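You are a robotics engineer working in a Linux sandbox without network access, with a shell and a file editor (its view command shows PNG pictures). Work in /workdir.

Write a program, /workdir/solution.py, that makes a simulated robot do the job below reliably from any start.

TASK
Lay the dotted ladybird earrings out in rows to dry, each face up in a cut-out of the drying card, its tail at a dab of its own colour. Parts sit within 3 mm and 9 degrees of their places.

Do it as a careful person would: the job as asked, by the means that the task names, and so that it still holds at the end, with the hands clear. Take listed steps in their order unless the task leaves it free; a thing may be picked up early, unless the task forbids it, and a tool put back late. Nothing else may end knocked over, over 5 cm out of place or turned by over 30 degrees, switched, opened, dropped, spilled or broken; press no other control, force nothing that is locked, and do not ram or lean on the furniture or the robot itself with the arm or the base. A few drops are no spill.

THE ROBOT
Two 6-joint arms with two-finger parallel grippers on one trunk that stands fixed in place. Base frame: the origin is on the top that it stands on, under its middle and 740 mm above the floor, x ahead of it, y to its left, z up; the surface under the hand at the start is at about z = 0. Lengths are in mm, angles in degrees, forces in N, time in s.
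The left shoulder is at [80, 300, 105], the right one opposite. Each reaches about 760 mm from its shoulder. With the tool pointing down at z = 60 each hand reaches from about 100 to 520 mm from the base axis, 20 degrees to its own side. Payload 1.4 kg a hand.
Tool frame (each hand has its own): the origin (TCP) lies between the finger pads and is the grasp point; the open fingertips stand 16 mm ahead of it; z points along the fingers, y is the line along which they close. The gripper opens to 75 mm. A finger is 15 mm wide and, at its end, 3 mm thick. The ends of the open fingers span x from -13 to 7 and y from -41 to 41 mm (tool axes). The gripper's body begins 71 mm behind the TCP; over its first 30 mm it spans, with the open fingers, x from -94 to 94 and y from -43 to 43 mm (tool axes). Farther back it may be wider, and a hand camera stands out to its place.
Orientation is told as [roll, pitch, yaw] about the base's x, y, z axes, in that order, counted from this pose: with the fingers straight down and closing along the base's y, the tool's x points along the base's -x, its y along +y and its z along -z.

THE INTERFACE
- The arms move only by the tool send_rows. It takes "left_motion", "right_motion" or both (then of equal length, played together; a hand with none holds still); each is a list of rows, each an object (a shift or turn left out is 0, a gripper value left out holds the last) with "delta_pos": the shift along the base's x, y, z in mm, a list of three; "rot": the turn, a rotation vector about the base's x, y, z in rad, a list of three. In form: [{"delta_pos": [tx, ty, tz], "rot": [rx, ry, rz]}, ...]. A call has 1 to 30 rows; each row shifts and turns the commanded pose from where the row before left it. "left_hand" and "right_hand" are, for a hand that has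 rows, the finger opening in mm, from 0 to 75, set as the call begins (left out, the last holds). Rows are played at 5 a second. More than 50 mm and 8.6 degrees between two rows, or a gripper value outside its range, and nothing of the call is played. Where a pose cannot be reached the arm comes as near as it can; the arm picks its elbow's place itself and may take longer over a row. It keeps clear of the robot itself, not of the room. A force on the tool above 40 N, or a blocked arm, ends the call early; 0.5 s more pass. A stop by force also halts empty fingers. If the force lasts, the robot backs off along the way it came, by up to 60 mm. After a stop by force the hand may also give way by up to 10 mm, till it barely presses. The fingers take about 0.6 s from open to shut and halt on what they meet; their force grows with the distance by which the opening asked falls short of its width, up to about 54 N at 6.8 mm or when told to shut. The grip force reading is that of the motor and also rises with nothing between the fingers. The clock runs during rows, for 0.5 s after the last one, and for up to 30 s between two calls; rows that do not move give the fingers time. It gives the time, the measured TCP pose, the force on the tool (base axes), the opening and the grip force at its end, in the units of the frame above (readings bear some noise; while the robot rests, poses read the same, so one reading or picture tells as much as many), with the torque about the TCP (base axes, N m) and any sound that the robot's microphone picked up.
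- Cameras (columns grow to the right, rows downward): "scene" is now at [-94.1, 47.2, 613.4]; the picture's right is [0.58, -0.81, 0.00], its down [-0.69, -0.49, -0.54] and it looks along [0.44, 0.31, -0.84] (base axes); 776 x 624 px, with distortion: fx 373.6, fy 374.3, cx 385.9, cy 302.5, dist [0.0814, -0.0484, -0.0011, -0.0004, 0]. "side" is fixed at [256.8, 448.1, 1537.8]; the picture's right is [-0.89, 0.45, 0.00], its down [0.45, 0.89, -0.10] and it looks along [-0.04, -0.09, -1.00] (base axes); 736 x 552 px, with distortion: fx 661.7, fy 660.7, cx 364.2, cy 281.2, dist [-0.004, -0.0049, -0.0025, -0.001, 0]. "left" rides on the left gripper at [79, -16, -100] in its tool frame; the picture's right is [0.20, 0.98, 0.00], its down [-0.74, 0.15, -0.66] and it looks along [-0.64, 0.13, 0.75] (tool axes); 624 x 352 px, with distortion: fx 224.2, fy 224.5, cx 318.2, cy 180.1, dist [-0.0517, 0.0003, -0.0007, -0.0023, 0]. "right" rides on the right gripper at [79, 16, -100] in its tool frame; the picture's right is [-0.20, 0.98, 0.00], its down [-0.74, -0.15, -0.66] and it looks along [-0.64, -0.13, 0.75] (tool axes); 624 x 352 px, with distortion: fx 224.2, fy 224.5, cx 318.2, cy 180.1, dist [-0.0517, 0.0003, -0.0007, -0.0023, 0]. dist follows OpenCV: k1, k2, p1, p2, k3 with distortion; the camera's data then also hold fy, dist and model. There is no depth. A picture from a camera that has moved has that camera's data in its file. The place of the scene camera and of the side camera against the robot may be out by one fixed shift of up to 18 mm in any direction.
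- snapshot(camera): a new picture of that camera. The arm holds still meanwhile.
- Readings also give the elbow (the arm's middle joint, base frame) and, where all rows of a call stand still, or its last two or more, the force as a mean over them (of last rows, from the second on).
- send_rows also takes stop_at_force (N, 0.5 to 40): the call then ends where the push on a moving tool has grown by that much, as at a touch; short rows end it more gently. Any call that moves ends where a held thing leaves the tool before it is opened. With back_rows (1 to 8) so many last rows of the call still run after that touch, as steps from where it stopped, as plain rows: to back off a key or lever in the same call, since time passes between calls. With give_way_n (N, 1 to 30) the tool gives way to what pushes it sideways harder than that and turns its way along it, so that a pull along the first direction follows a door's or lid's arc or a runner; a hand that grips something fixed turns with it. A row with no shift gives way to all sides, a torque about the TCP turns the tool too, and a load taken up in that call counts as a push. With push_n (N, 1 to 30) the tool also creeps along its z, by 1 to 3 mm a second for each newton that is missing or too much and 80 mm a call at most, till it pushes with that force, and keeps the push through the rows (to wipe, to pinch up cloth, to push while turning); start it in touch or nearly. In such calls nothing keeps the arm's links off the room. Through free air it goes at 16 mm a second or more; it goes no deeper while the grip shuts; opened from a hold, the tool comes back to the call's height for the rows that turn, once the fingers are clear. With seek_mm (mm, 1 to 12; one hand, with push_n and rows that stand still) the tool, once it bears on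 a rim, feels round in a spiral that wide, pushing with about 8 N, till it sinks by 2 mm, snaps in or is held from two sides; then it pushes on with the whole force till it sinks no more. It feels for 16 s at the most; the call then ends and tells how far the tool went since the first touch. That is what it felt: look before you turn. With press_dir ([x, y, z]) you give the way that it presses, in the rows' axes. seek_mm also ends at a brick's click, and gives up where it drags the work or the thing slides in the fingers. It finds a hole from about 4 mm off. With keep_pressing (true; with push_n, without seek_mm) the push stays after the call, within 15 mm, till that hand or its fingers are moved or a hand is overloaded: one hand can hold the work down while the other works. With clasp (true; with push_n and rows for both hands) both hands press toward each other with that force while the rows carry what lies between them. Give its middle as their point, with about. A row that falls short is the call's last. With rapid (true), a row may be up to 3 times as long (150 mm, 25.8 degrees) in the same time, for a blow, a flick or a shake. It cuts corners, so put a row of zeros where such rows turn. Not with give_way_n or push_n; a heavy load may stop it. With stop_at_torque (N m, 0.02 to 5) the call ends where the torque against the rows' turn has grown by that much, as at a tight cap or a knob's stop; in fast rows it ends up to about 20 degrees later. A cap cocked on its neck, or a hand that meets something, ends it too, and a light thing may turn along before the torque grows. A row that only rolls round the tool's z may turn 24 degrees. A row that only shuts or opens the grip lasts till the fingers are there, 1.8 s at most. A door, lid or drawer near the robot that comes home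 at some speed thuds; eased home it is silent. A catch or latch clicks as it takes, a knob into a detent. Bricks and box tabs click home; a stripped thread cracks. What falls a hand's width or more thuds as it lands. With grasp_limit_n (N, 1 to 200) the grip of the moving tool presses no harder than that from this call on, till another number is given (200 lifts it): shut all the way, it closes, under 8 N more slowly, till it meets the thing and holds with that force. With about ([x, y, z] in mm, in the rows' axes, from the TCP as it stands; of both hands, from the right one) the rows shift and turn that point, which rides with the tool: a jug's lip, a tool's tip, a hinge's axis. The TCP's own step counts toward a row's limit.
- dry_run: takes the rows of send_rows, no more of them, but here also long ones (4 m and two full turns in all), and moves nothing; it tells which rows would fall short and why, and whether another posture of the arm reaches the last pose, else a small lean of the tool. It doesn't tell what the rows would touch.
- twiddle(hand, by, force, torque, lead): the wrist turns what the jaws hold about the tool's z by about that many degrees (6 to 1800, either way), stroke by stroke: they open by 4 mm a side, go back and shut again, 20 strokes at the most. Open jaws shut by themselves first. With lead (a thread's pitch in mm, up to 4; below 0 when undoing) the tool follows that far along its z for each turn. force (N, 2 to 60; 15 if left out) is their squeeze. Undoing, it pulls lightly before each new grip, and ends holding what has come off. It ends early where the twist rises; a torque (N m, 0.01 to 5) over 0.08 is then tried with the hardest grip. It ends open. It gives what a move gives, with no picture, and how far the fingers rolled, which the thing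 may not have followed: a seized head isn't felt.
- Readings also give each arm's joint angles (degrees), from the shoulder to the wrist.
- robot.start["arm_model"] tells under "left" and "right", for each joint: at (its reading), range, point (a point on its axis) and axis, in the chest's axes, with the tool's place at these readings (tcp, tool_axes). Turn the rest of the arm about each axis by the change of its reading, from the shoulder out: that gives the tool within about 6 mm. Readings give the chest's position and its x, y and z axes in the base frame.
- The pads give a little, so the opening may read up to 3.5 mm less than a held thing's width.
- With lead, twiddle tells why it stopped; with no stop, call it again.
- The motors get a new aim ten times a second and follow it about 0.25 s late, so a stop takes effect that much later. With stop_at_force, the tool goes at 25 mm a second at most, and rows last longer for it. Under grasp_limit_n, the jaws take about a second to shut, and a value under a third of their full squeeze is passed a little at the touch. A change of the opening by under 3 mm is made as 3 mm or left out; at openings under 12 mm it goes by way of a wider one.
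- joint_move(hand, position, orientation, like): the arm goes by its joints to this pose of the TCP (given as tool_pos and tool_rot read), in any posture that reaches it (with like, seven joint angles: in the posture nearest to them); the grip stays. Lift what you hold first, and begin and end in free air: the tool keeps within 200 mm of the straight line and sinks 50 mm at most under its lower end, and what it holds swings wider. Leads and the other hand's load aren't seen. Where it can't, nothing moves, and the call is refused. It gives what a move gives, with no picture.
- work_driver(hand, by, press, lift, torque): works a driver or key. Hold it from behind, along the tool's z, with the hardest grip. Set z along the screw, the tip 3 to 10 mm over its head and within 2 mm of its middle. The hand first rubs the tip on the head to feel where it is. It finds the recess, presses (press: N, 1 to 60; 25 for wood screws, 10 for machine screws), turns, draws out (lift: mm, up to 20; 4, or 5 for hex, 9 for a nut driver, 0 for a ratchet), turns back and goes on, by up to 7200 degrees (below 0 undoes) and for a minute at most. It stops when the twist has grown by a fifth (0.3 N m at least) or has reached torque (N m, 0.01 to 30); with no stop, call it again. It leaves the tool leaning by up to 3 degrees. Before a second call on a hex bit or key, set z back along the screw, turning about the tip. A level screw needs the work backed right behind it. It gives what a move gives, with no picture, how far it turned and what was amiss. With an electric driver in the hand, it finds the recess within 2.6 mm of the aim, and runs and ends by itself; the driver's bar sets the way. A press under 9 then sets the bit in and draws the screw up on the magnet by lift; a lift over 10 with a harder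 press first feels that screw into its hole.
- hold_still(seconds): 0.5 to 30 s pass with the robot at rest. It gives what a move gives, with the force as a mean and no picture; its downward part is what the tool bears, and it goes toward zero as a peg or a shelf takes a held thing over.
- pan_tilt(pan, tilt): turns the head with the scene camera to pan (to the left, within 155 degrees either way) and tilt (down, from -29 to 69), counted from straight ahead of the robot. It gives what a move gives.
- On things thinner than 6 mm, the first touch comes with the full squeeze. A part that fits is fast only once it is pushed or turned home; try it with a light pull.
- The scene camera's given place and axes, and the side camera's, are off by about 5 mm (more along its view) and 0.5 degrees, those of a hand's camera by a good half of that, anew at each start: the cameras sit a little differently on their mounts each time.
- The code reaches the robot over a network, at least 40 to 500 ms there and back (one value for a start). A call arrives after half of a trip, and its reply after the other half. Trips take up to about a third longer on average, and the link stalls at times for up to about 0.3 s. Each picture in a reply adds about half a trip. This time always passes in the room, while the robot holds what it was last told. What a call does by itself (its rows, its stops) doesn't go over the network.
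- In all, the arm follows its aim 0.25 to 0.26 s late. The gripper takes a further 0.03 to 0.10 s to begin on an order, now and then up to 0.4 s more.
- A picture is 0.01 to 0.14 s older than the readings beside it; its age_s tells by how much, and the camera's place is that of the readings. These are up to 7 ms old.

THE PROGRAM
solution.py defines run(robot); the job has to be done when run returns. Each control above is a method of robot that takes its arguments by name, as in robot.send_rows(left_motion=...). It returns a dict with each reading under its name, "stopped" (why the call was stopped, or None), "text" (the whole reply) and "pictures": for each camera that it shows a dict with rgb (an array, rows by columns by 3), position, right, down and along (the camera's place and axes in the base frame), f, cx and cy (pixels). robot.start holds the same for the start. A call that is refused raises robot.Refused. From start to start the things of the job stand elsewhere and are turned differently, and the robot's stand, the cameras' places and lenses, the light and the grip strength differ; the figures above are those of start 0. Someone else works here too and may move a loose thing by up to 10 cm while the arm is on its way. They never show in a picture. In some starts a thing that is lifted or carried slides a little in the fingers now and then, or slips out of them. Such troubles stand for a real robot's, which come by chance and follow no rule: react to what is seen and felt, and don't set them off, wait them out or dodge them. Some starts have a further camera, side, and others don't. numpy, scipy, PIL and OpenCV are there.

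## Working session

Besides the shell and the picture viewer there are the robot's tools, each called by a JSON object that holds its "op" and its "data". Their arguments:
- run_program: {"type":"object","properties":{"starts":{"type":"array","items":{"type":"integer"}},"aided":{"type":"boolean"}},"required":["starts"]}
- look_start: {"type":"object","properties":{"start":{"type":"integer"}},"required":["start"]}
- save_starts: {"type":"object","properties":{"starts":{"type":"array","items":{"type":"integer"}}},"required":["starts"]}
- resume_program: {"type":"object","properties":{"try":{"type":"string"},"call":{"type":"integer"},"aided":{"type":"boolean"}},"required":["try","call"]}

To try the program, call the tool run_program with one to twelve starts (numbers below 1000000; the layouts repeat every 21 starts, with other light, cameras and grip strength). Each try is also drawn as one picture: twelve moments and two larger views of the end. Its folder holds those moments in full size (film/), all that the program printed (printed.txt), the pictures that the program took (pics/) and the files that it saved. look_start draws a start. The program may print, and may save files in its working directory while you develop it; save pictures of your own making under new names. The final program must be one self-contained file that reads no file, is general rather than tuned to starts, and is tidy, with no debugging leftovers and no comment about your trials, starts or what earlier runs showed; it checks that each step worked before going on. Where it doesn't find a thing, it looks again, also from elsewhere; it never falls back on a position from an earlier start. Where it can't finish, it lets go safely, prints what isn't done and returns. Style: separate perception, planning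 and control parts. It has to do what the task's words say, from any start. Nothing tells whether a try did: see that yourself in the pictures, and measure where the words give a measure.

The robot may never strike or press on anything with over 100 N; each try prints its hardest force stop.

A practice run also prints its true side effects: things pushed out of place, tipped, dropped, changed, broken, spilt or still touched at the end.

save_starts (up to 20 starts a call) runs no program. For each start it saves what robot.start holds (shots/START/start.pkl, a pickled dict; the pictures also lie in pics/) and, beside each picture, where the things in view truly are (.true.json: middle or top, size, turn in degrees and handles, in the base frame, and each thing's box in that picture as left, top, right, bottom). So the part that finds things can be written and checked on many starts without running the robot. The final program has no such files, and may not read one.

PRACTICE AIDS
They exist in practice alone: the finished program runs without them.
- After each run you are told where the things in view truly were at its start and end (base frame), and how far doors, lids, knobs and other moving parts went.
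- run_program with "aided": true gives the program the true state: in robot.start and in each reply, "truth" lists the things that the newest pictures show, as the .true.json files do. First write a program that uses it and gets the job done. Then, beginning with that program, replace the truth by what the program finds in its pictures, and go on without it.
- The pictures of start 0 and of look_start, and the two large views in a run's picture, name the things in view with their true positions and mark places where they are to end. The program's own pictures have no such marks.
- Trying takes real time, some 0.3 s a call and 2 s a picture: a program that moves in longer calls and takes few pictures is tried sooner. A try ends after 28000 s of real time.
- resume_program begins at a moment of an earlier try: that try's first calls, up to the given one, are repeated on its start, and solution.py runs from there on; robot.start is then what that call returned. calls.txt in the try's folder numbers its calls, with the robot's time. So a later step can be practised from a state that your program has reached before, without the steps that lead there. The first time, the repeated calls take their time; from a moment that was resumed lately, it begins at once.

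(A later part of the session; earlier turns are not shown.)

View /workdir/dev/m0.png

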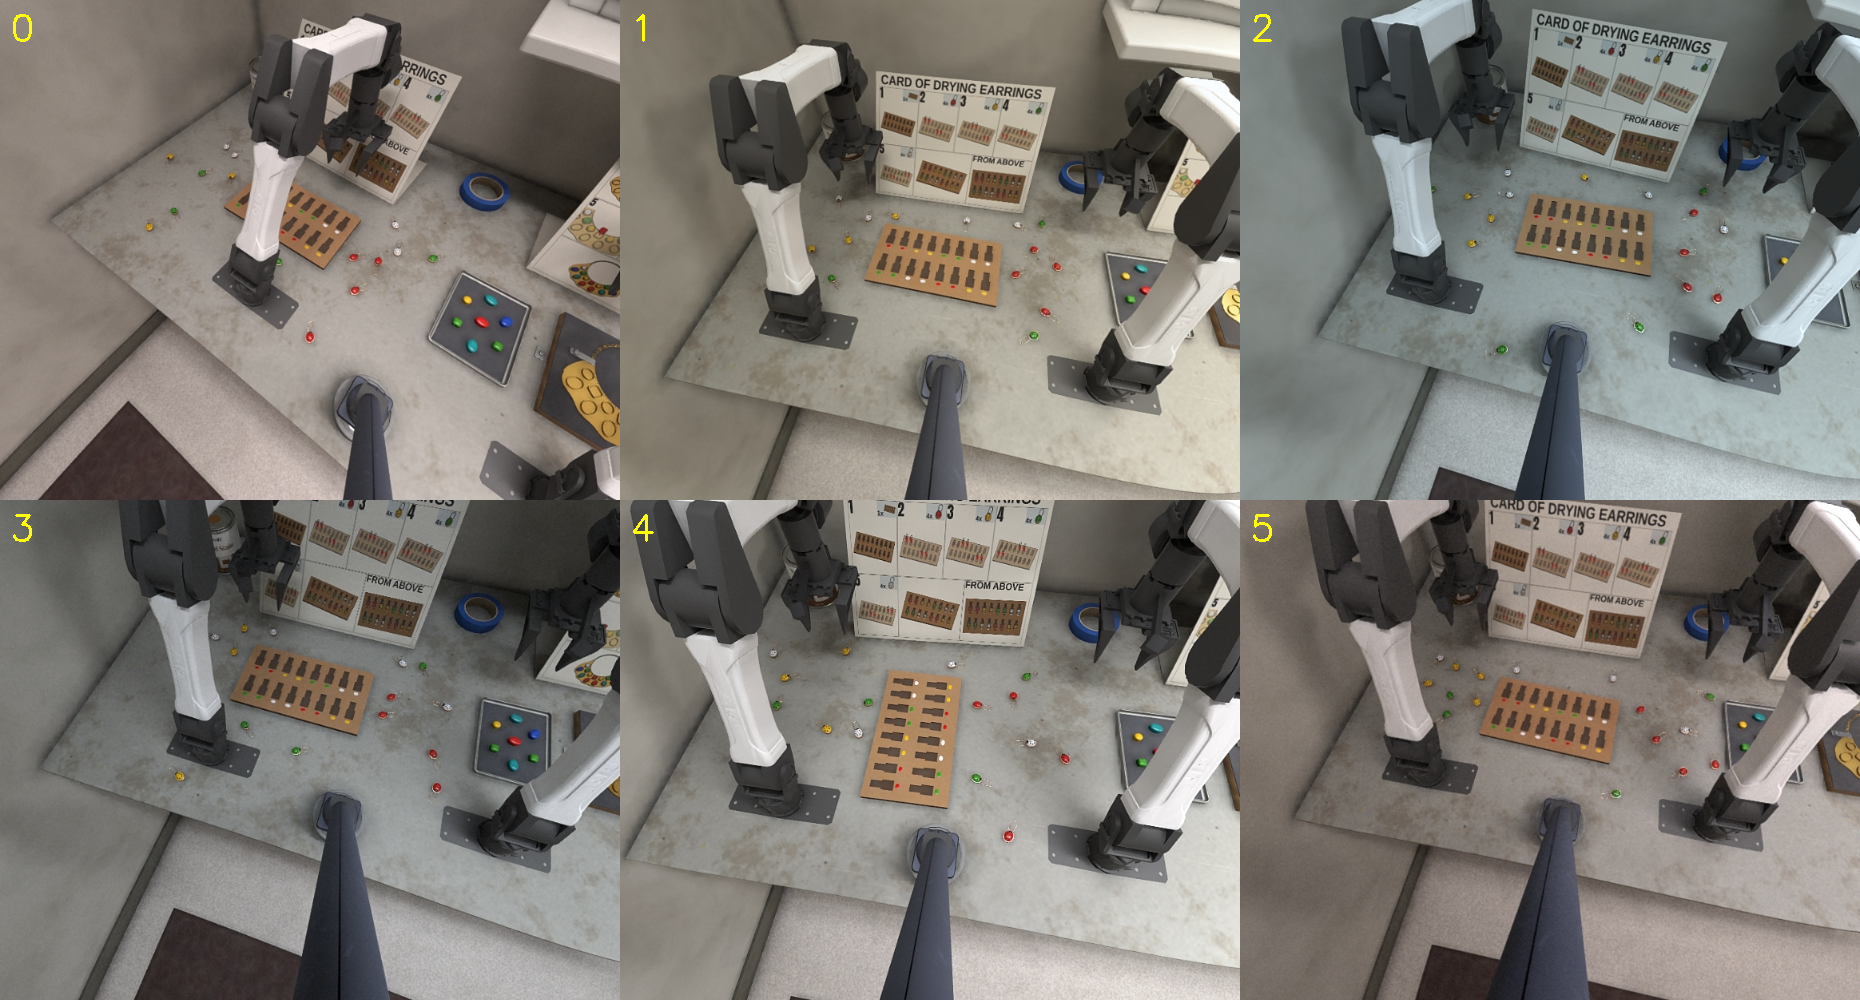

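View /workdir/dev/m1.png

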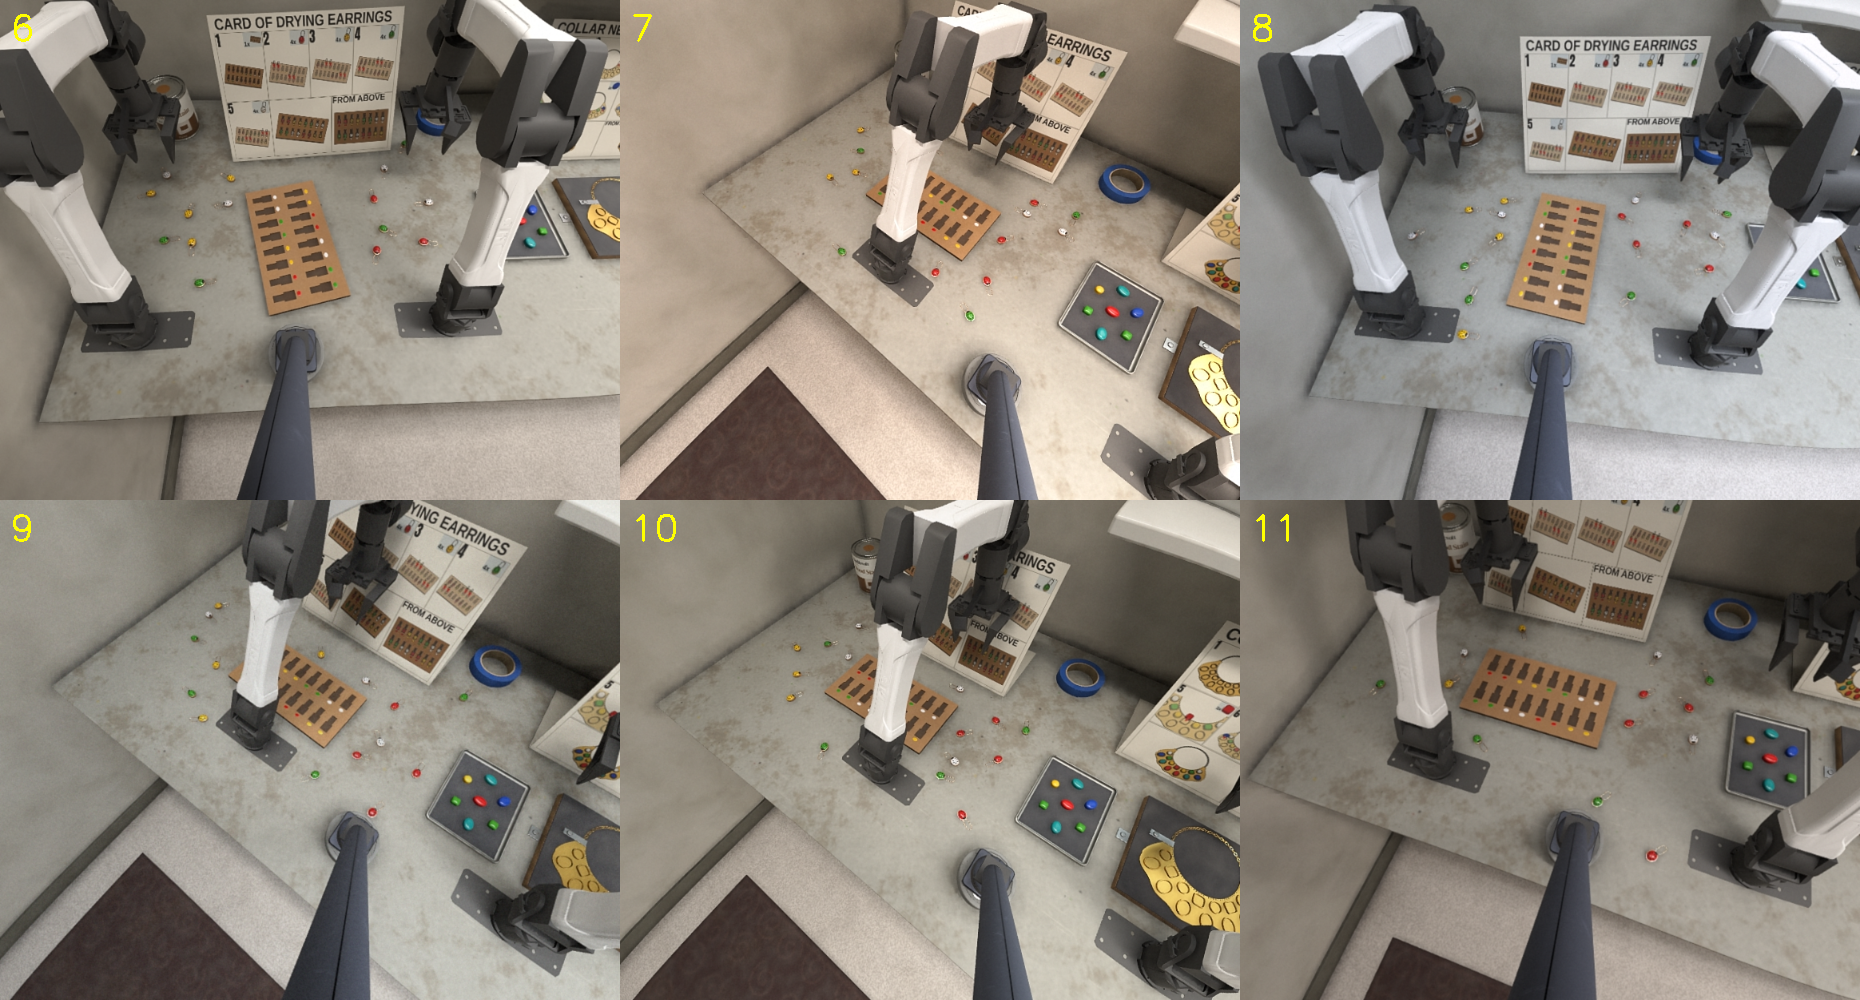

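View /workdir/dev/m2.png

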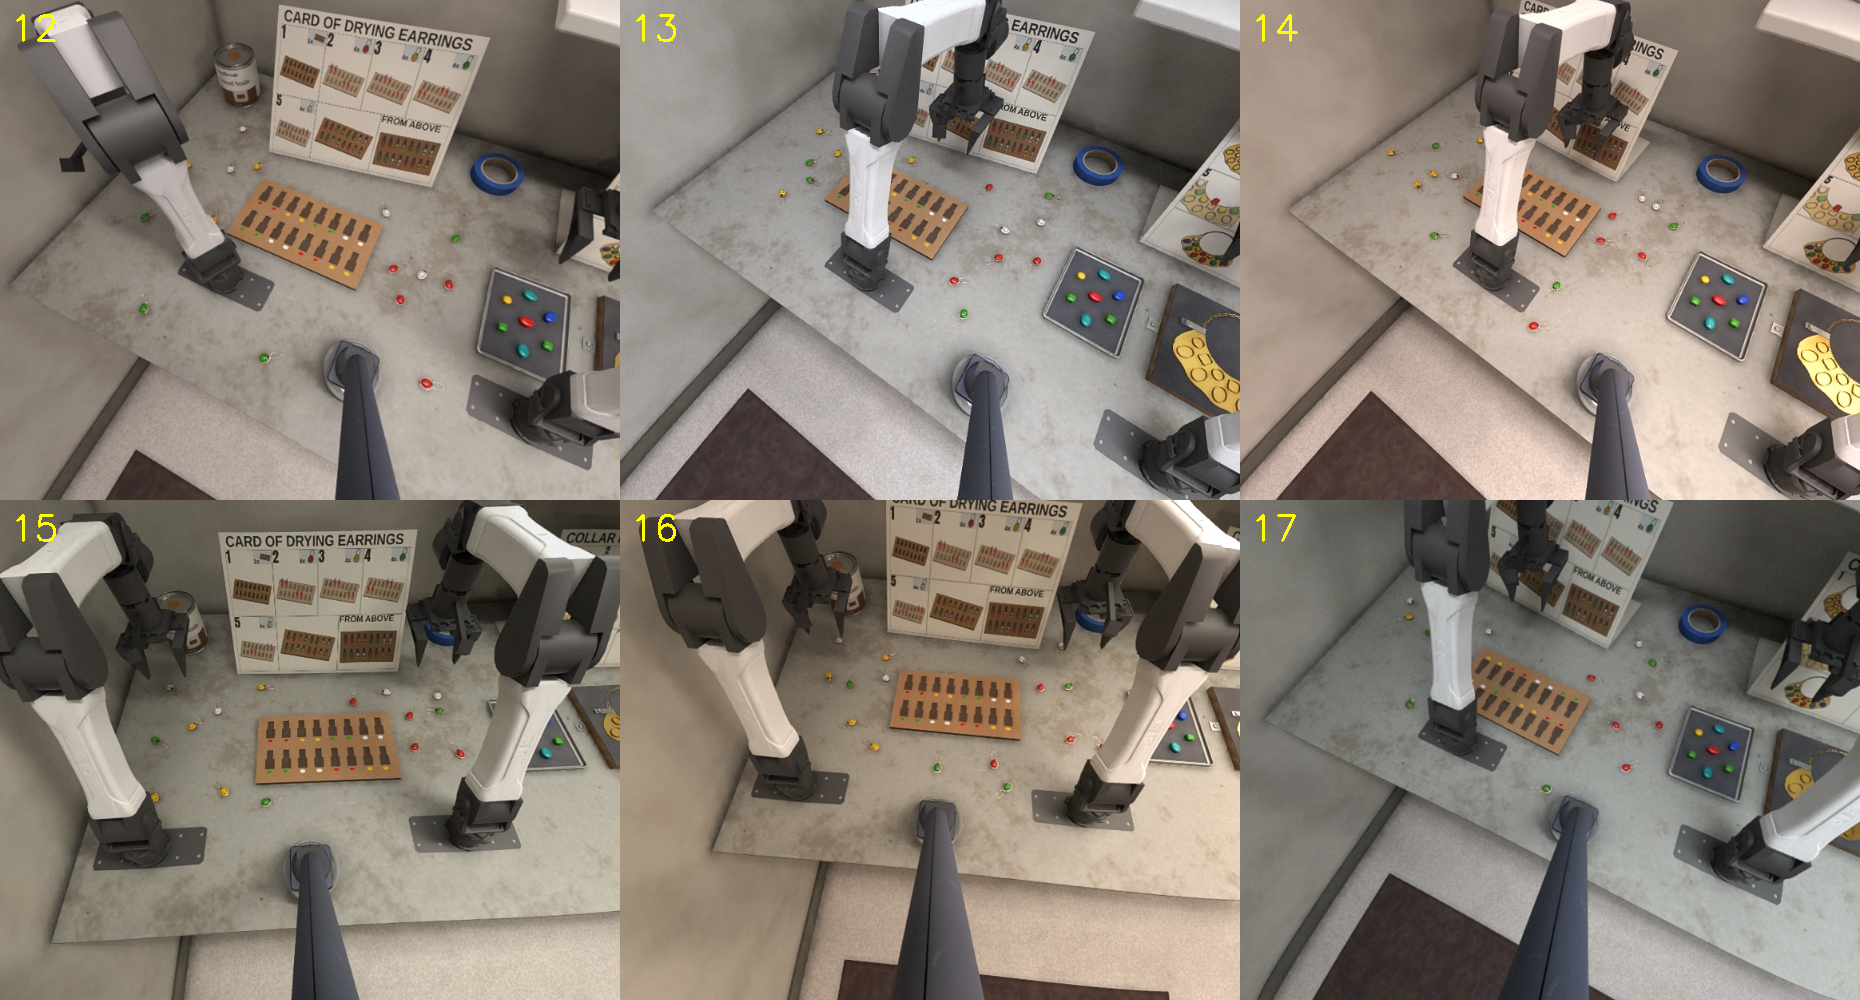

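{"op": "look_start", "data": {"start": 15}}

```text
t: 0.0
left_tool_pos: [398.1, 294.2, 117.2]
left_tool_rot: [-0.5, 0.2, 0.2]
left_ft_force: [0.1, -1.2, 0.5]
left_ft_torque: [-0.01, 0.02, 0.01]
left_opening: 75.0
left_finger_force: 0.0
left_joint angles: [0.6, 24.9, 0.0, 75.9, 79.4, 89.5, 0.8]
left_elbow: [191.1, 299.0, 345.0]
right_tool_pos: [398.4, -294.0, 125.2]
right_tool_rot: [0.8, 0.3, -0.2]
right_ft_force: [-0.3, -0.5, 0.0]
right_ft_torque: [0.02, 0.03, -0.01]
right_opening: 75.0
right_finger_force: 0.0
right_joint angles: [0.6, 25.2, 0.0, 73.7, 81.4, 89.2, 0.8]
right_elbow: [192.0, -299.0, 343.8]
chest position: [-0.0, 0.2, 105.0]
chest axes: [[1.0, 0.0, 0.0], [0.0, 1.0, 0.0], [0.0, 0.0, 1.0]]
head pan, tilt: [-2.4, 59.3]
pictures: runs/003_start15/pics/000_scene.png, runs/003_start15/pics/000_right.png, runs/003_start15/pics/000_left.png, runs/003_start15/pics/000_side.png
```

```bash
cd /workdir; python3 -c "
import cv2,pickle
d=pickle.load(open('shots/15/start.pkl','rb'))
im=d['pictures']['scene']['rgb'][:,:,::-1]
cv2.imwrite('dev/a.png',cv2.resize(im[30:400,250:560],None,fx=4,fy=4,interpolation=cv2.INTER_CUBIC))
"; for s in 0 15; do for c in scene side left right; do python3 -c "
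import json;print(len(json.load(open('shots/$s/pics/000_$c.true.json'))['things']))"; done; done
```

```text
16
16
16
16
16
16
16
16
```

View /workdir/dev/a.png

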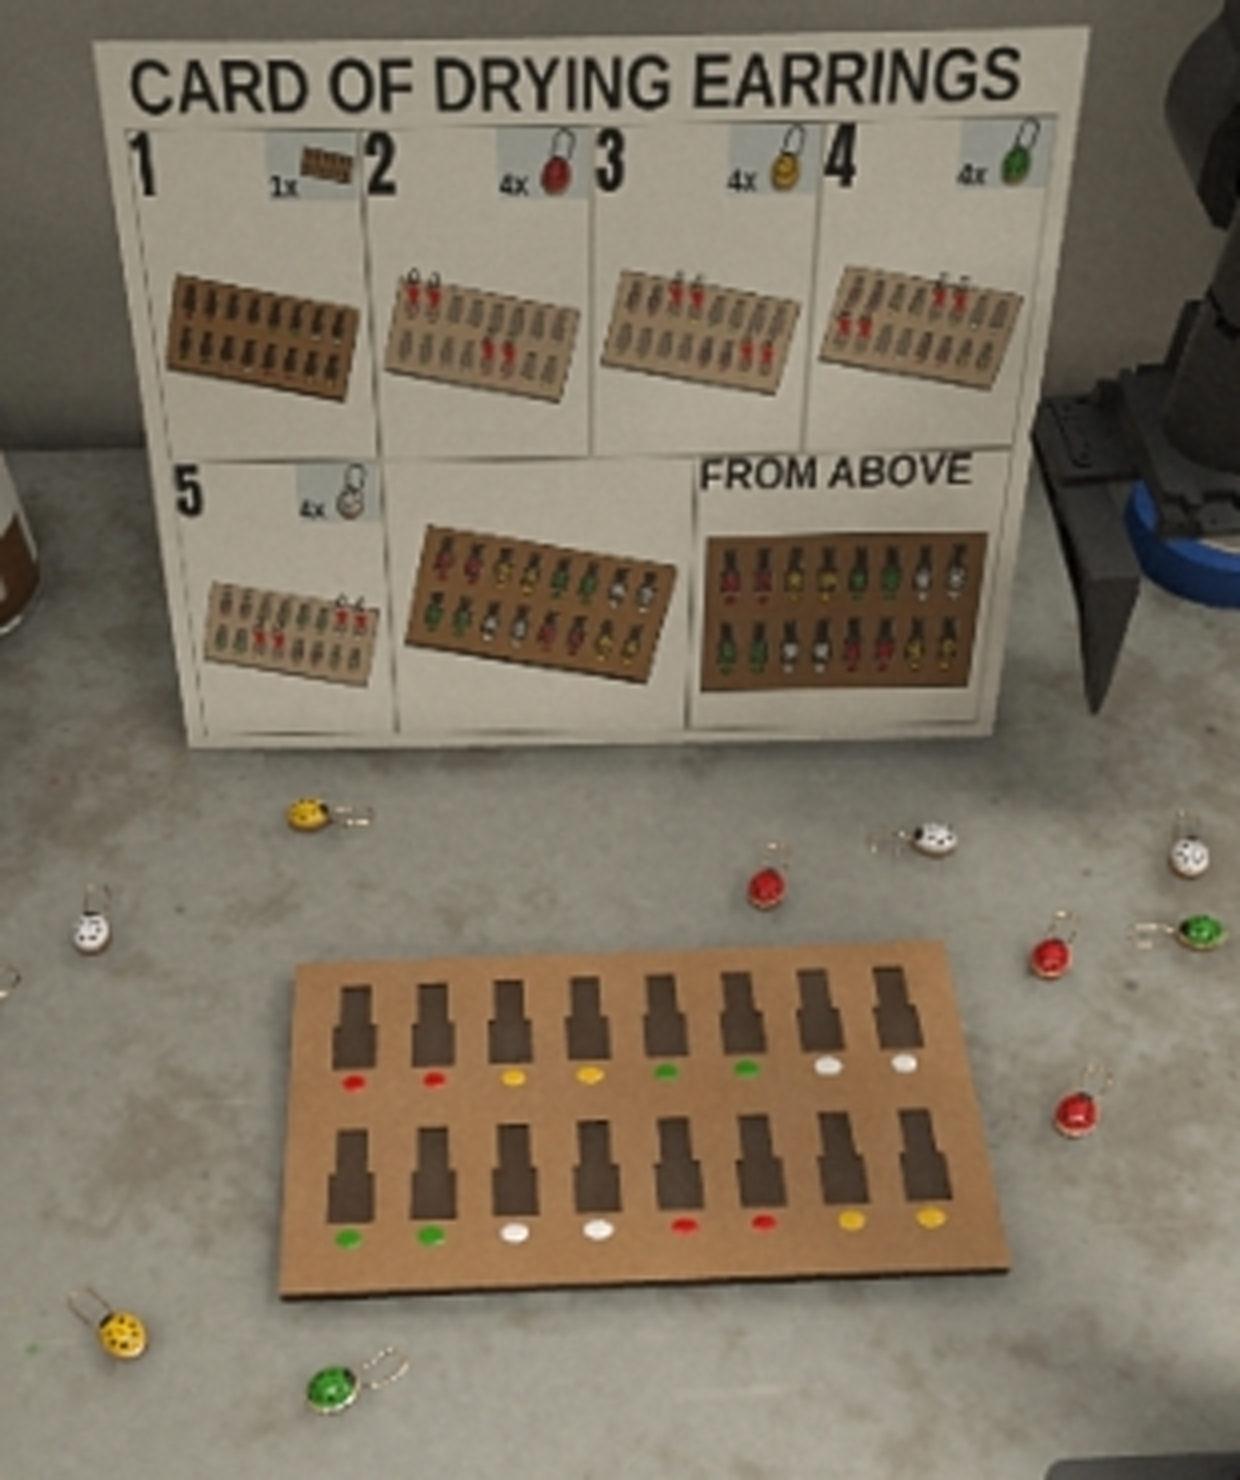

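View /workdir/runs/003_start15/pics/000_scene.png

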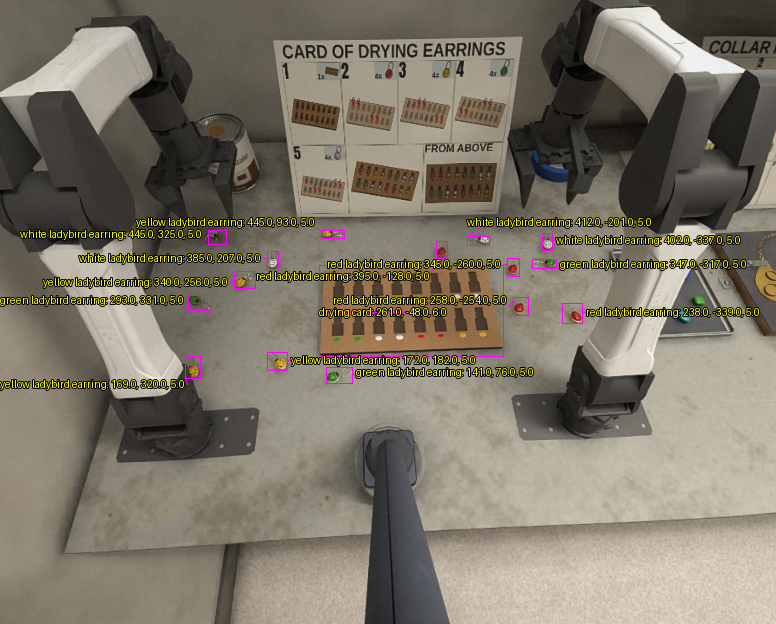

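```bash
cd /workdir; ls -R runs | head -30; python3 - <<'E'
import json,glob
for c in ['scene','side','left','right']:
    print(c,[(t['name'][:6],t['centre'][:2],t.get('box')) for t in json.load(open(f'shots/0/pics/000_{c}.true.json'))['things']])
E
```

```text
runs:
003_start15

runs/003_start15:
pics

runs/003_start15/pics:
000_left.json
000_left.png
000_right.json
000_right.png
000_scene.json
000_scene.png
000_side.json
000_side.png
scene [('drying', [275.0, 360.0], [279, 225, 452, 337]), ('red la', [198.0, 116.0], [438, 354, 460, 369]), ('red la', [59.0, 149.0], [382, 401, 394, 429]), ('yellow', [227.0, 765.0], [206, 192, 218, 207]), ('yellow', [47.0, 627.0], [181, 272, 192, 289]), ('green ', [148.0, 314.0], [346, 321, 353, 332]), ('green ', [255.0, 647.0], [247, 210, 267, 221]), ('white ', [406.0, 136.0], [488, 269, 500, 286]), ('white ', [373.0, 674.0], [279, 176, 291, 188]), ('green ', [371.0, 9.0], [535, 317, 557, 328]), ('green ', [104.0, 599.0], [213, 259, 226, 276]), ('white ', [341.0, 93.0], [491, 302, 503, 321]), ('white ', [362.0, 627.0], [289, 187, 304, 198]), ('red la', [271.0, 111.0], [466, 320, 478, 343]), ('red la', [267.0, 160.0], [436, 314, 458, 326]), ('yellow', [418.0, 525.0], None)]
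side [('drying', [275.0, 360.0], [279, 249, 405, 385]), ('red la', [198.0, 116.0], [316, 197, 334, 204]), ('red la', [59.0, 149.0], [378, 178, 390, 195]), ('yellow', [227.0, 765.0], [433, 449, 447, 466]), ('yellow', [47.0, 627.0], [478, 358, 487, 376]), ('green ', [148.0, 314.0], [380, 260, 386, 275]), ('green ', [255.0, 647.0], [397, 411, 416, 420]), ('white ', [406.0, 136.0], [244, 239, 255, 257]), ('white ', [373.0, 674.0], [358, 442, 373, 458]), ('green ', [371.0, 9.0], [230, 190, 248, 198]), ('green ', [104.0, 599.0], [452, 358, 460, 377]), ('white ', [341.0, 93.0], [258, 212, 273, 226]), ('white ', [362.0, 627.0], [351, 423, 369, 436]), ('red la', [271.0, 111.0], [288, 206, 304, 220]), ('red la', [267.0, 160.0], [297, 226, 316, 235]), ('yellow', [418.0, 525.0], [311, 392, 326, 408])]
left [('drying', [275.0, 360.0], [214, -36, 633, 127]), ('red la', [198.0, 116.0], None), ('red la', [59.0, 149.0], None), ('yellow', [227.0, 765.0], None), ('yellow', [47.0, 627.0], None), ('green ', [148.0, 314.0], None), ('green ', [255.0, 647.0], None), ('white ', [406.0, 136.0], [123, 53, 172, 100]), ('white ', [373.0, 674.0], [594, 140, 623, 170]), ('green ', [371.0, 9.0], [-13, -11, 22, 41]), ('green ', [104.0, 599.0], None), ('white ', [341.0, 93.0], [61, -26, 105, 21]), ('white ', [362.0, 627.0], [575, 123, 611, 157]), ('red la', [271.0, 111.0], None), ('red la', [267.0, 160.0], None), ('yellow', [418.0, 525.0], [480, 156, 514, 171])]
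right [('drying', [275.0, 360.0], None), ('red la', [198.0, 116.0], None), ('red la', [59.0, 149.0], None), ('yellow', [227.0, 765.0], None), ('yellow', [47.0, 627.0], None), ('green ', [148.0, 314.0], None), ('green ', [255.0, 647.0], None), ('white ', [406.0, 136.0], None), ('white ', [373.0, 674.0], None), ('green ', [371.0, 9.0], [603, -7, 642, 46]), ('green ', [104.0, 599.0], None), ('white ', [341.0, 93.0], None), ('white ', [362.0, 627.0], None), ('red la', [271.0, 111.0], None), ('red la', [267.0, 160.0], None), ('yellow', [418.0, 525.0], None)]
```

```bash
cd /workdir; cat > solution.py <<'E'
import numpy as np, pickle, time
from scipy.spatial.transform import Rotation as Rot
R0=np.diag([-1.,1,-1])
def rpy(r): return Rot.from_euler('xyz',r,degrees=True).as_matrix()@R0
LOG=[]
def run(robot):
    st=robot.start
    cmd={h:[np.array(st[h+'_tool_pos']),rpy(st[h+'_tool_rot'])] for h in('left','right')}
    def goto(h,p,r,op=None,tag='',hold=0,**kw):
        p=np.array(p,float);R=rpy(r)
        dp=p-cmd[h][0];dr=Rot.from_matrix(R@cmd[h][1].T).as_rotvec()
        n=int(max(1,np.ceil(np.linalg.norm(dp)/30),np.ceil(np.degrees(np.linalg.norm(dr))/8)))
        rows=[{'delta_pos':list(dp/n),'rot':list(dr/n)}]*n+[{'delta_pos':[0,0,0]}]*hold
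        a={h+'_motion':rows}
        if op is not None:a[h+'_hand']=op
        t=time.time()
        o=robot.send_rows(**a,**kw)
        cmd[h]=[p,R]
        print(tag,h,p,r,'->',o[h+'_tool_pos'],o[h+'_tool_rot'],o[h+'_ft_force'],o['stopped'],list(o.get('pictures',{})),'t',o['t'],round(time.time()-t,2))
        LOG.append(('move',h,p,r,o))
        return o
    def snap(c):
        t=time.time();o=robot.snapshot(camera=c);LOG.append(('snap',c,o));print('snap',c,round(time.time()-t,2),o.get('t'),list(o.keys()) if len(LOG)<4 else '');return o
    print([m for m in dir(robot) if not m.startswith('_')])
    o=goto('right',[330,-100,120],[0,0,0]);print(o['text']);o=snap('right');print(o['text'])
    goto('right',[330,-50,120],[0,0,0]);snap('right');snap('scene')
    goto('right',[300,-50,70],[0,0,0]);snap('right')
    goto('right',[280,-50,45],[0,0,0],op=30);snap('right')
    goto('right',[220,-50,45],[0,0,0],op=0);snap('right')
    goto('right',[260,-50,70],[0,0,60],op=18);snap('right');snap('scene')
    goto('right',[260,-50,70],[0,0,120],op=75);snap('right');snap('scene')
    goto('right',[260,-50,70],[0,0,0]);snap('right')
    goto('right',[260,-50,70],[0,0,-60]);snap('right');snap('scene');snap('side')
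    goto('right',[260,-250,70],[0,0,-30]);snap('right')
    goto('right',[260,-250,35],[0,0,-37],op=35);snap('right')
    o=robot.dry_run(right_motion=[{'delta_pos':[-100,-50,0],'rot':[0,0,0.6]},{'delta_pos':[-50,0,0]}]);print(o)
    o=robot.dry_run(right_motion=[{'delta_pos':[0,0,0],'rot':[0,0,3.0]},{'delta_pos':[0,0,0],'rot':[0,0,1.0]}]);print(o)
    o=robot.dry_run(right_motion=[{'delta_pos':[10,0,0]}]);print(o)
    o=robot.pan_tilt(pan=-30,tilt=60);print(list(o.get('pictures',{})),o['text'])
    pickle.dump(LOG,open('log.pkl','wb'))
E
```

```text
(no output)
```

{"op": "run_program", "data": {"starts": [15]}}

```text
start 15: the program ran to its end; ended at 26 s after 31 calls; force stops 0; side effects: none; picture: runs/004_start15/film.png
truly, at the start (base frame, mm): drying card middle [261.0, -48.0, 6.0], turned -90.0 degrees; red ladybird earring middle [395.0, -128.0, 5.0], turned -111.0 degrees; red ladybird earring middle [258.0, -254.0, 5.0], turned -127.0 degrees; yellow ladybird earring middle [340.0, 256.0, 5.0], turned -130.0 degrees; yellow ladybird earring middle [169.0, 320.0, 5.0], turned -61.0 degrees; green ladybird earring middle [293.0, 331.0, 5.0], turned 150.0 degrees; white ladybird earring middle [412.0, -201.0, 5.0], turned -8.0 degrees; white ladybird earring middle [445.0, 325.0, 5.0], turned 137.0 degrees; green ladybird earring middle [347.0, -317.0, 5.0], turned -6.0 degrees; green ladybird earring middle [141.0, 76.0, 5.0], turned -156.0 degrees; white ladybird earring middle [402.0, -337.0, 5.0], turned -106.0 degrees; white ladybird earring middle [385.0, 207.0, 5.0], turned -89.0 degrees; red ladybird earring middle [238.0, -339.0, 5.0], turned -70.0 degrees; red ladybird earring middle [345.0, -260.0, 5.0], turned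 -121.0 degrees; yellow ladybird earring middle [445.0, 93.0, 5.0], turned -174.0 degrees; yellow ladybird earring middle [172.0, 182.0, 5.0], turned -43.0 degrees
truly, at the end (base frame, mm): drying card middle [261.0, -48.0, 6.0], turned -90.0 degrees; red ladybird earring middle [395.0, -128.0, 5.0], turned -111.0 degrees; red ladybird earring middle [258.0, -254.0, 5.0], turned -127.0 degrees; yellow ladybird earring middle [340.0, 256.0, 5.0], turned -130.0 degrees; yellow ladybird earring middle [169.0, 320.0, 5.0], turned -61.0 degrees; green ladybird earring middle [156.0, -342.0, 5.0], turned -75.0 degrees; green ladybird earring middle [293.0, 331.0, 5.0], turned 150.0 degrees; white ladybird earring middle [412.0, -201.0, 5.0], turned -8.0 degrees; white ladybird earring middle [445.0, 325.0, 5.0], turned 137.0 degrees; green ladybird earring middle [347.0, -317.0, 5.0], turned -6.0 degrees; green ladybird earring middle [141.0, 76.0, 5.0], turned -156.0 degrees; white ladybird earring middle [402.0, -337.0, 5.0], turned -106.0 degrees; white ladybird earring middle [385.0, 207.0, 5.0], turned -89.0 degrees; red ladybird earring middle [238.0, -339.0, 5.0], turned -70.0 degrees; red ladybird earring middle [345.0, -260.0, 5.0], turned -121.0 degrees; yellow ladybird earring middle [445.0, 93.0, 5.0], turned -174.0 degrees

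snap right 0.65 None 
 right [260. -50.  70.] [0, 0, 60] -> [258.3, -51.1, 70.0] [0.4, -1.1, 56.8] [-3.7, -7.3, -3.2] None [] t 9.6 1.35
snap right 1.08 None 
snap scene 1.14 None 
 right [260. -50.  70.] [0, 0, 120] -> [258.4, -50.9, 66.0] [1.4, 0.3, 116.9] [4.9, 6.1, 1.8] None [] t 12.6 1.51
snap right 0.59 None 
snap scene 1.02 None 
 right [260. -50.  70.] [0, 0, 0] -> [257.4, -48.1, 66.5] [-0.4, 1.1, 1.4] [4.2, 5.1, 0.2] None [] t 16.9 2.4
snap right 0.64 None 
 right [260. -50.  70.] [0, 0, -60] -> [256.7, -49.2, 67.8] [-1.1, 0.3, -57.2] [4.4, 5.1, 2.0] None [] t 19.4 1.18
snap right 0.98 None 
snap scene 1.09 None 
snap side 0.79 None 
 right [ 260. -250.   70.] [0, 0, -30] -> [265.2, -244.2, 71.1] [-0.3, 0.5, -33.1] [4.9, 1.2, 2.0] None [] t 22.2 1.22
snap right 0.67 None 
 right [ 260. -250.   35.] [0, 0, -37] -> [257.4, -248.9, 41.7] [-0.4, 0.6, -35.0] [0.8, 1.4, 1.5] None [] t 23.5 0.61
snap right 0.68 None 
{'stopped': None, 'text': "right hand would fall short: row 1, 2 (row 1: the arm would meet the robot's body; short by 28.0 mm and 9.0 degrees; no clear posture reaches the last pose from here)", 'right hand would fall short': "row 1, 2 (row 1: the arm would meet the robot's body; short by 28.0 mm and 9.0 degrees; no clear posture reaches the last pose from here)", 'pictures': {}}
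{'stopped': None, 'text': 'right hand would fall short: row 2 (row 2: joint 6 at its end (1 is at the shoulder); short by 2.0 mm and 49.0 degrees; no clear posture reaches the last pose from here)', 'right hand would fall short': 'row 2 (row 2: joint 6 at its end (1 is at the shoulder); short by 2.0 mm and 49.0 degrees; no clear posture reaches the last pose from here)', 'pictures': {}}
{'stopped': None, 'text': 'every row is in reach', 'every row is in reach': '', 'pictures': {}}
[] t: 25.5
left_tool_pos: [398.2, 294.0, 117.2]
left_tool_rot: [-0.5, 0.1, 0.2]
left_ft_force: [-0.2, 0.3, -0.2]
left_ft_torque: [-0.03, 0.02, 0.01]
left_opening: 75.0
left_finger_force: 0.1
left_joint angles: [0.6, 24.9, 0.0, 75.9, 79.4, 89.5, 0.8]
left_elbow: [190.9, 298.9, 344.9]
right_tool_pos: [262.4, -248.7, 40.3]
right_tool_rot: [0.4, -0.3, -35.8]
right_ft_force: [0.8, 1.9, 2.5]
right_ft_torque: [-0.01, 0.08, 0.07]
right_opening: 34.5
right_finger_force: 0.1
right_joint angles: [6.0, -4.1, 0.0, 128.2, 55.5, 89.9, 41.9]
right_elbow: [61.1, -300.1, 368.1]
chest position: [-0.0, 0.2, 105.0]
chest axes: [[1.0, 0.0, 0.0], [0.0, 1.0, 0.0], [0.0, 0.0, 1.0]]
head pan, tilt: [-29.9, 60.1]
```

```bash
cd /workdir/runs/004_start15; ls . pics film; head -60 printed.txt; cat calls.txt | head; python3 - <<'E'
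import pickle,cv2,numpy as np
L=pickle.load(open('log.pkl','rb'))
ims=[l[2]['pictures']['right']['rgb'][:,:,::-1] for l in L if l[0]=='snap' and l[1]=='right']
print(len(ims))
ims.append(ims[0]*0)
cv2.imwrite('/workdir/dev/a.png',np.vstack([np.hstack(ims[i:i+3]) for i in range(0,12,3)]))
E
```

```text
.:
calls.txt
film
film.png
log.pkl
pics
printed.txt
solution.py

film:
00_0s.png
01_4s.png
02_4s.png
03_10s.png
04_10s.png
05_13s.png
06_13s.png
07_19s.png
08_20s.png
09_26s.png
10_26s.png
11_26s.png

pics:
000_left.json
000_left.png
000_right.json
000_right.png
000_scene.json
000_scene.png
000_side.json
000_side.png
002_right.json
002_right.png
004_right.json
004_right.png
005_scene.json
005_scene.png
007_right.json
007_right.png
009_right.json
009_right.png
011_right.json
011_right.png
014_right.json
014_right.png
015_scene.json
015_scene.png
017_right.json
017_right.png
018_scene.json
018_scene.png
020_right.json
020_right.png
023_right.json
023_right.png
024_scene.json
024_scene.png
025_side.json
025_side.png
027_right.json
027_right.png
029_right.json
029_right.png
['Refused', 'start']
 right [ 330. -100.  120.] [0, 0, 0] -> [325.8, -102.0, 121.8] [0.7, 0.6, 1.4] [-7.2, -3.6, -2.3] None [] t 2.0 1.07
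t: 2.0
left_tool_pos: [398.2, 293.9, 117.2]
left_tool_rot: [-0.5, 0.1, 0.2]
left_ft_force: [-0.7, 0.4, -1.3]
left_ft_torque: [-0.01, 0.01, 0.0]
left_opening: 75.0
left_finger_force: 0.1
left_joint angles: [0.7, 24.9, 0.0, 75.9, 79.4, 89.5, 0.8]
left_elbow: [190.9, 298.0, 345.0]
right_tool_pos: [325.8, -102.0, 121.8]
right_tool_rot: [0.7, 0.6, 1.4]
right_ft_force: [-7.2, -3.6, -2.3]
right_ft_torque: [0.02, 0.03, 0.09]
right_opening: 75.0
right_finger_force: 0.1
right_joint angles: [32.3, 21.5, 0.0, 79.8, 78.9, 89.1, 31.0]
right_elbow: [159.1, -237.9, 350.9]
right joints allow a turn about the tool's z of: [80.0, -160.0]
chest position: [-0.0, 0.2, 105.0]
chest axes: [[1.0, 0.0, 0.0], [0.0, 1.0, 0.0], [0.0, 0.0, 1.0]]
head pan, tilt: [-2.4, 59.3]
snap right 0.72 None ['stopped', 'text', 'taken', 'pictures']
taken
 right [330. -50. 120.] [0, 0, 0] -> [331.7, -51.1, 121.2] [1.3, -0.6, 0.8] [-6.8, -5.9, -3.1] None [] t 3.2 0.57
snap right 0.56 None 
snap scene 1.16 None 
 right [300. -50.  70.] [0, 0, 0] -> [295.7, -56.4, 67.2] [-1.8, 3.2, 0.3] [7.1, 4.0, 0.3] None [] t 4.7 0.63
snap right 0.74 None 
 right [280. -50.  45.] [0, 0, 0] -> [275.2, -55.2, 42.0] [-1.2, 2.4, 0.4] [6.3, 3.7, 0.8] None [] t 5.9 0.69
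snap right 0.6 None 
 right [220. -50.  45.] [0, 0, 0] -> [218.8, -54.3, 44.2] [-0.8, 1.4, 1.3] [4.1, 4.5, 0.3] None [] t 7.2 0.66
snap right 0.65 None 
 right [260. -50.  70.] [0, 0, 60] -> [258.3, -51.1, 70.0] [0.4, -1.1, 56.8] [-3.7, -7.3, -3.2] None [] t 9.6 1.35
snap right 1.08 None 
snap scene 1.14 None 
 right [260. -50.  70.] [0, 0, 120] -> [258.4, -50.9, 66.0] [1.4, 0.3, 116.9] [4.9, 6.1, 1.8] None [] t 12.6 1.51
snap right 0.59 None 
snap scene 1.02 None 
 right [260. -50.  70.] [0, 0, 0] -> [257.4, -48.1, 66.5] [-0.4, 1.1, 1.4] [4.2, 5.1, 0.2] None [] t 16.9 2.4
snap right 0.64 None 
 right [260. -50.  70.] [0, 0, -60] -> [256.7, -49.2, 67.8] [-1.1, 0.3, -57.2] [4.4, 5.1, 2.0] None [] t 19.4 1.18
snap right 0.98 None 
snap scene 1.09 None 
snap side 0.79 None 
 right [ 260. -250.   70.] [0, 0, -30] -> [265.2, -244.2, 71.1] [-0.3, 0.5, -33.1] [4.9, 1.2, 2.0] None [] t 22.2 1.22
snap right 0.67 None 
 right [ 260. -250.   35.] [0, 0, -37] -> [257.4, -248.9, 41.7] [-0.4, 0.6, -35.0] [0.8, 1.4, 1.5] None [] t 23.5 0.61
snap right 0.68 None 
{'stopped': None, 'text': "right hand would fall short: row 1, 2 (row 1: the arm would meet the robot's body; short by 28.0 mm and 9.0 degrees; no clear posture reaches the last pose from here)", 'right hand would fall short': "row 1, 2 (row 1: the arm would meet the robot's body; short by 28.0 mm and 9.0 degrees; no clear posture reaches the last pose from here)", 'pictures': {}}
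{'stopped': None, 'text': 'right hand would fall short: row 2 (row 2: joint 6 at its end (1 is at the shoulder); short by 2.0 mm and 49.0 degrees; no clear posture reaches the last pose from here)', 'right hand would fall short': 'row 2 (row 2: joint 6 at its end (1 is at the shoulder); short by 2.0 mm and 49.0 degrees; no clear posture reaches the last pose from here)', 'pictures': {}}
{'stopped': None, 'text': 'every row is in reach', 'every row is in reach': '', 'pictures': {}}
[] t: 25.5
left_tool_pos: [398.2, 294.0, 117.2]
left_tool_rot: [-0.5, 0.1, 0.2]
left_ft_force: [-0.2, 0.3, -0.2]
left_ft_torque: [-0.03, 0.02, 0.01]
left_opening: 75.0
left_finger_force: 0.1
1 2.0 s send_rows
2 2.1 s snapshot
3 3.2 s send_rows
4 3.4 s snapshot
5 3.6 s snapshot
6 4.7 s send_rows
7 4.8 s snapshot
8 5.9 s send_rows
9 6.0 s snapshot
10 7.2 s send_rows
11
```

View /workdir/dev/a.png

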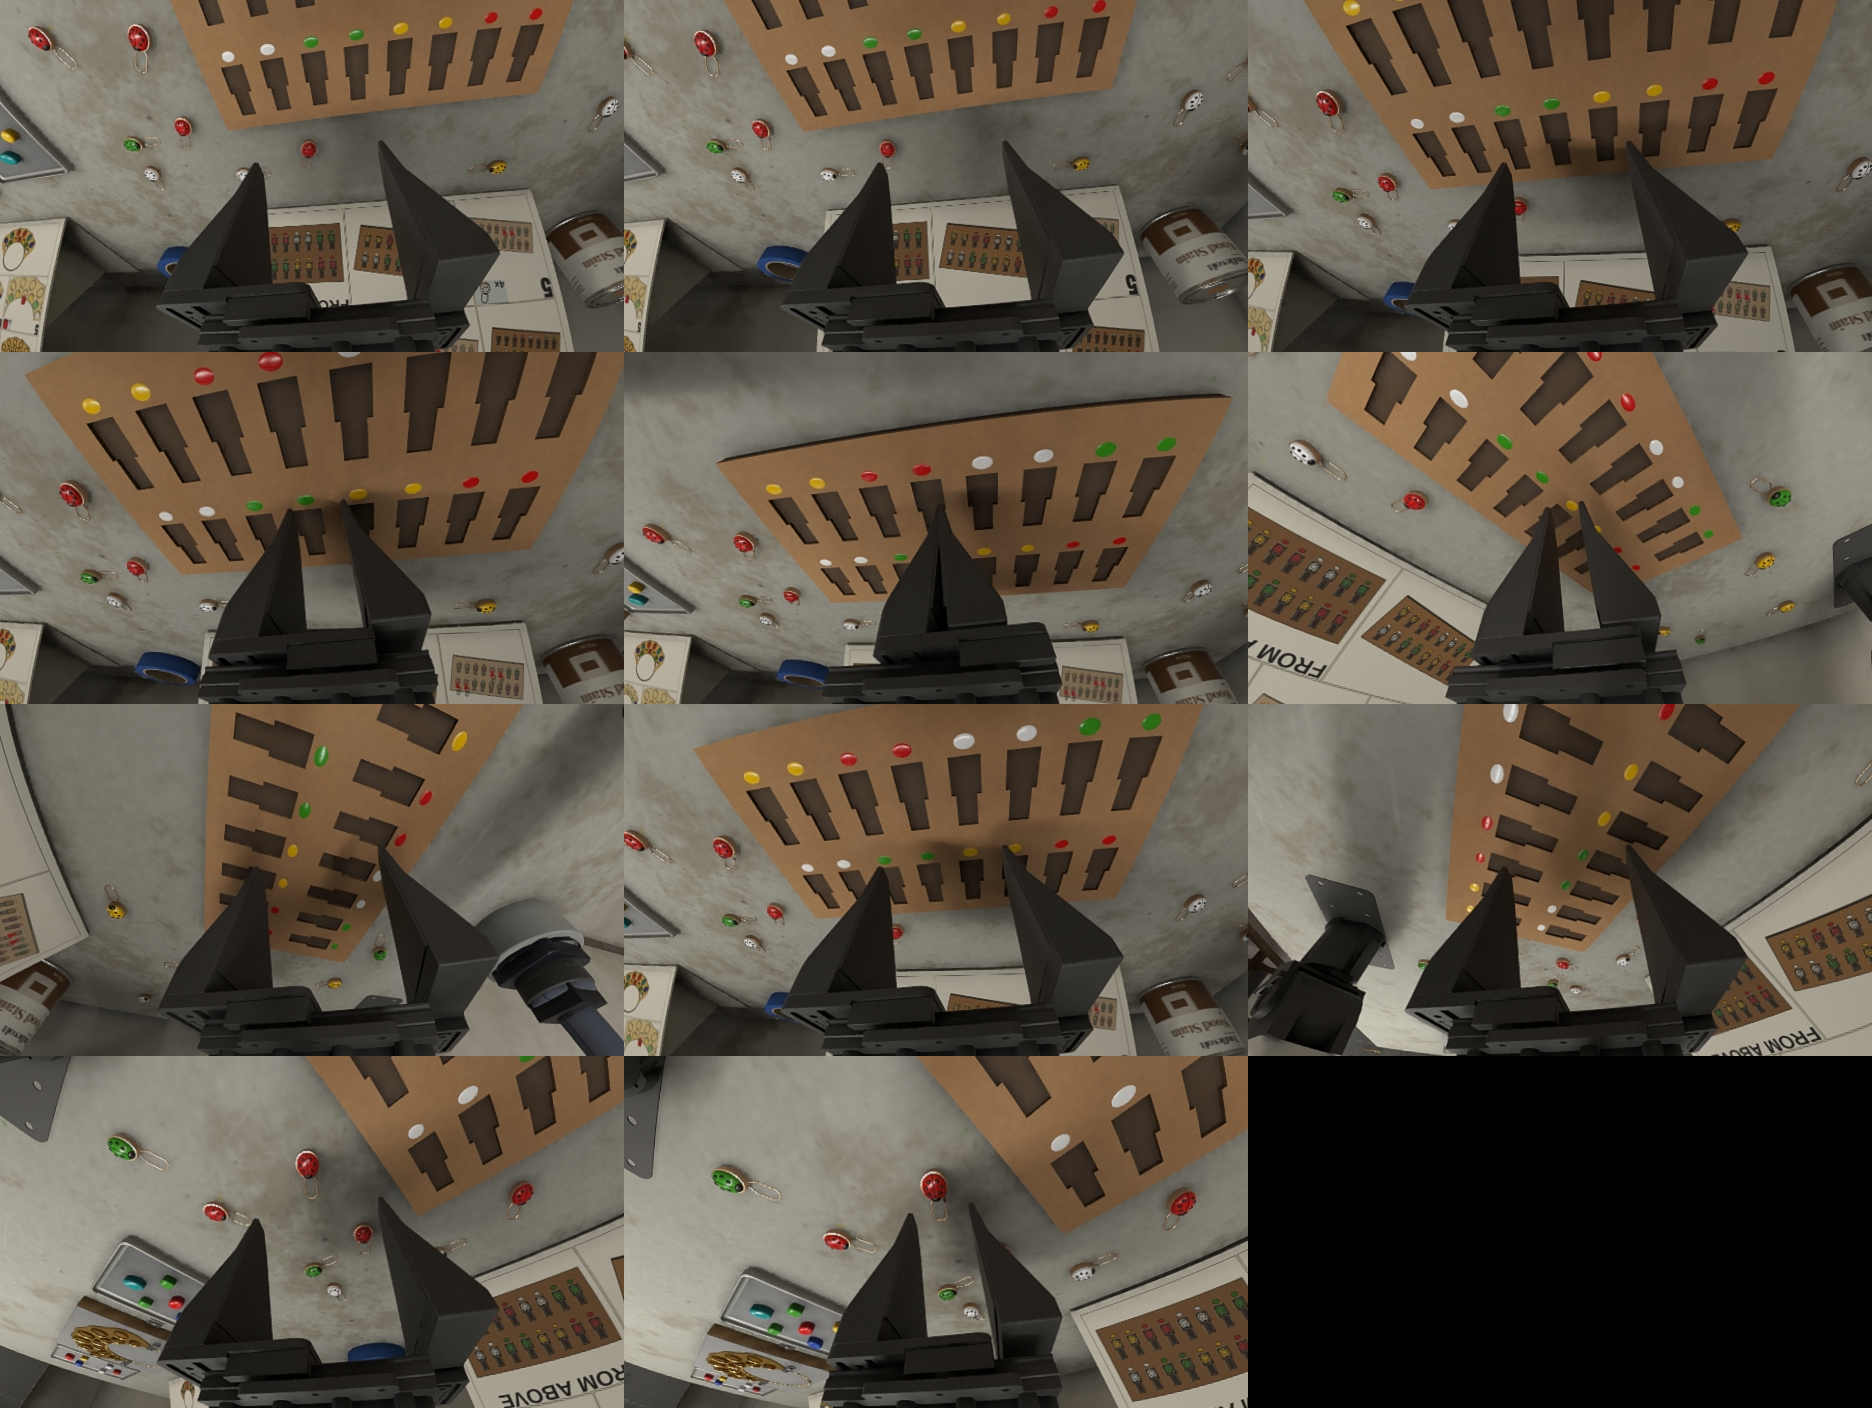

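```bash
cd /workdir/runs/004_start15; python3 - <<'E'
import cv2,numpy as np
def z(f,x,y,w,h,k): return cv2.resize(cv2.imread('pics/'+f)[y:y+h,x:x+w],None,fx=k,fy=k,interpolation=cv2.INTER_CUBIC)
a=z('029_right.png',270,100,100,80,6);b=z('029_right.png',70,85,100,80,6);c=z('014_right.png',20,65,100,80,6)
d=z('015_scene.png',320,100,300,240,2);e=z('018_scene.png',320,100,300,240,2);f=z('024_scene.png',320,100,300,240,2)
cv2.imwrite('/workdir/dev/a.png',np.vstack([np.hstack([a,b,c]),np.hstack([d,e,f])]))
E
```

```text
(no output)
```

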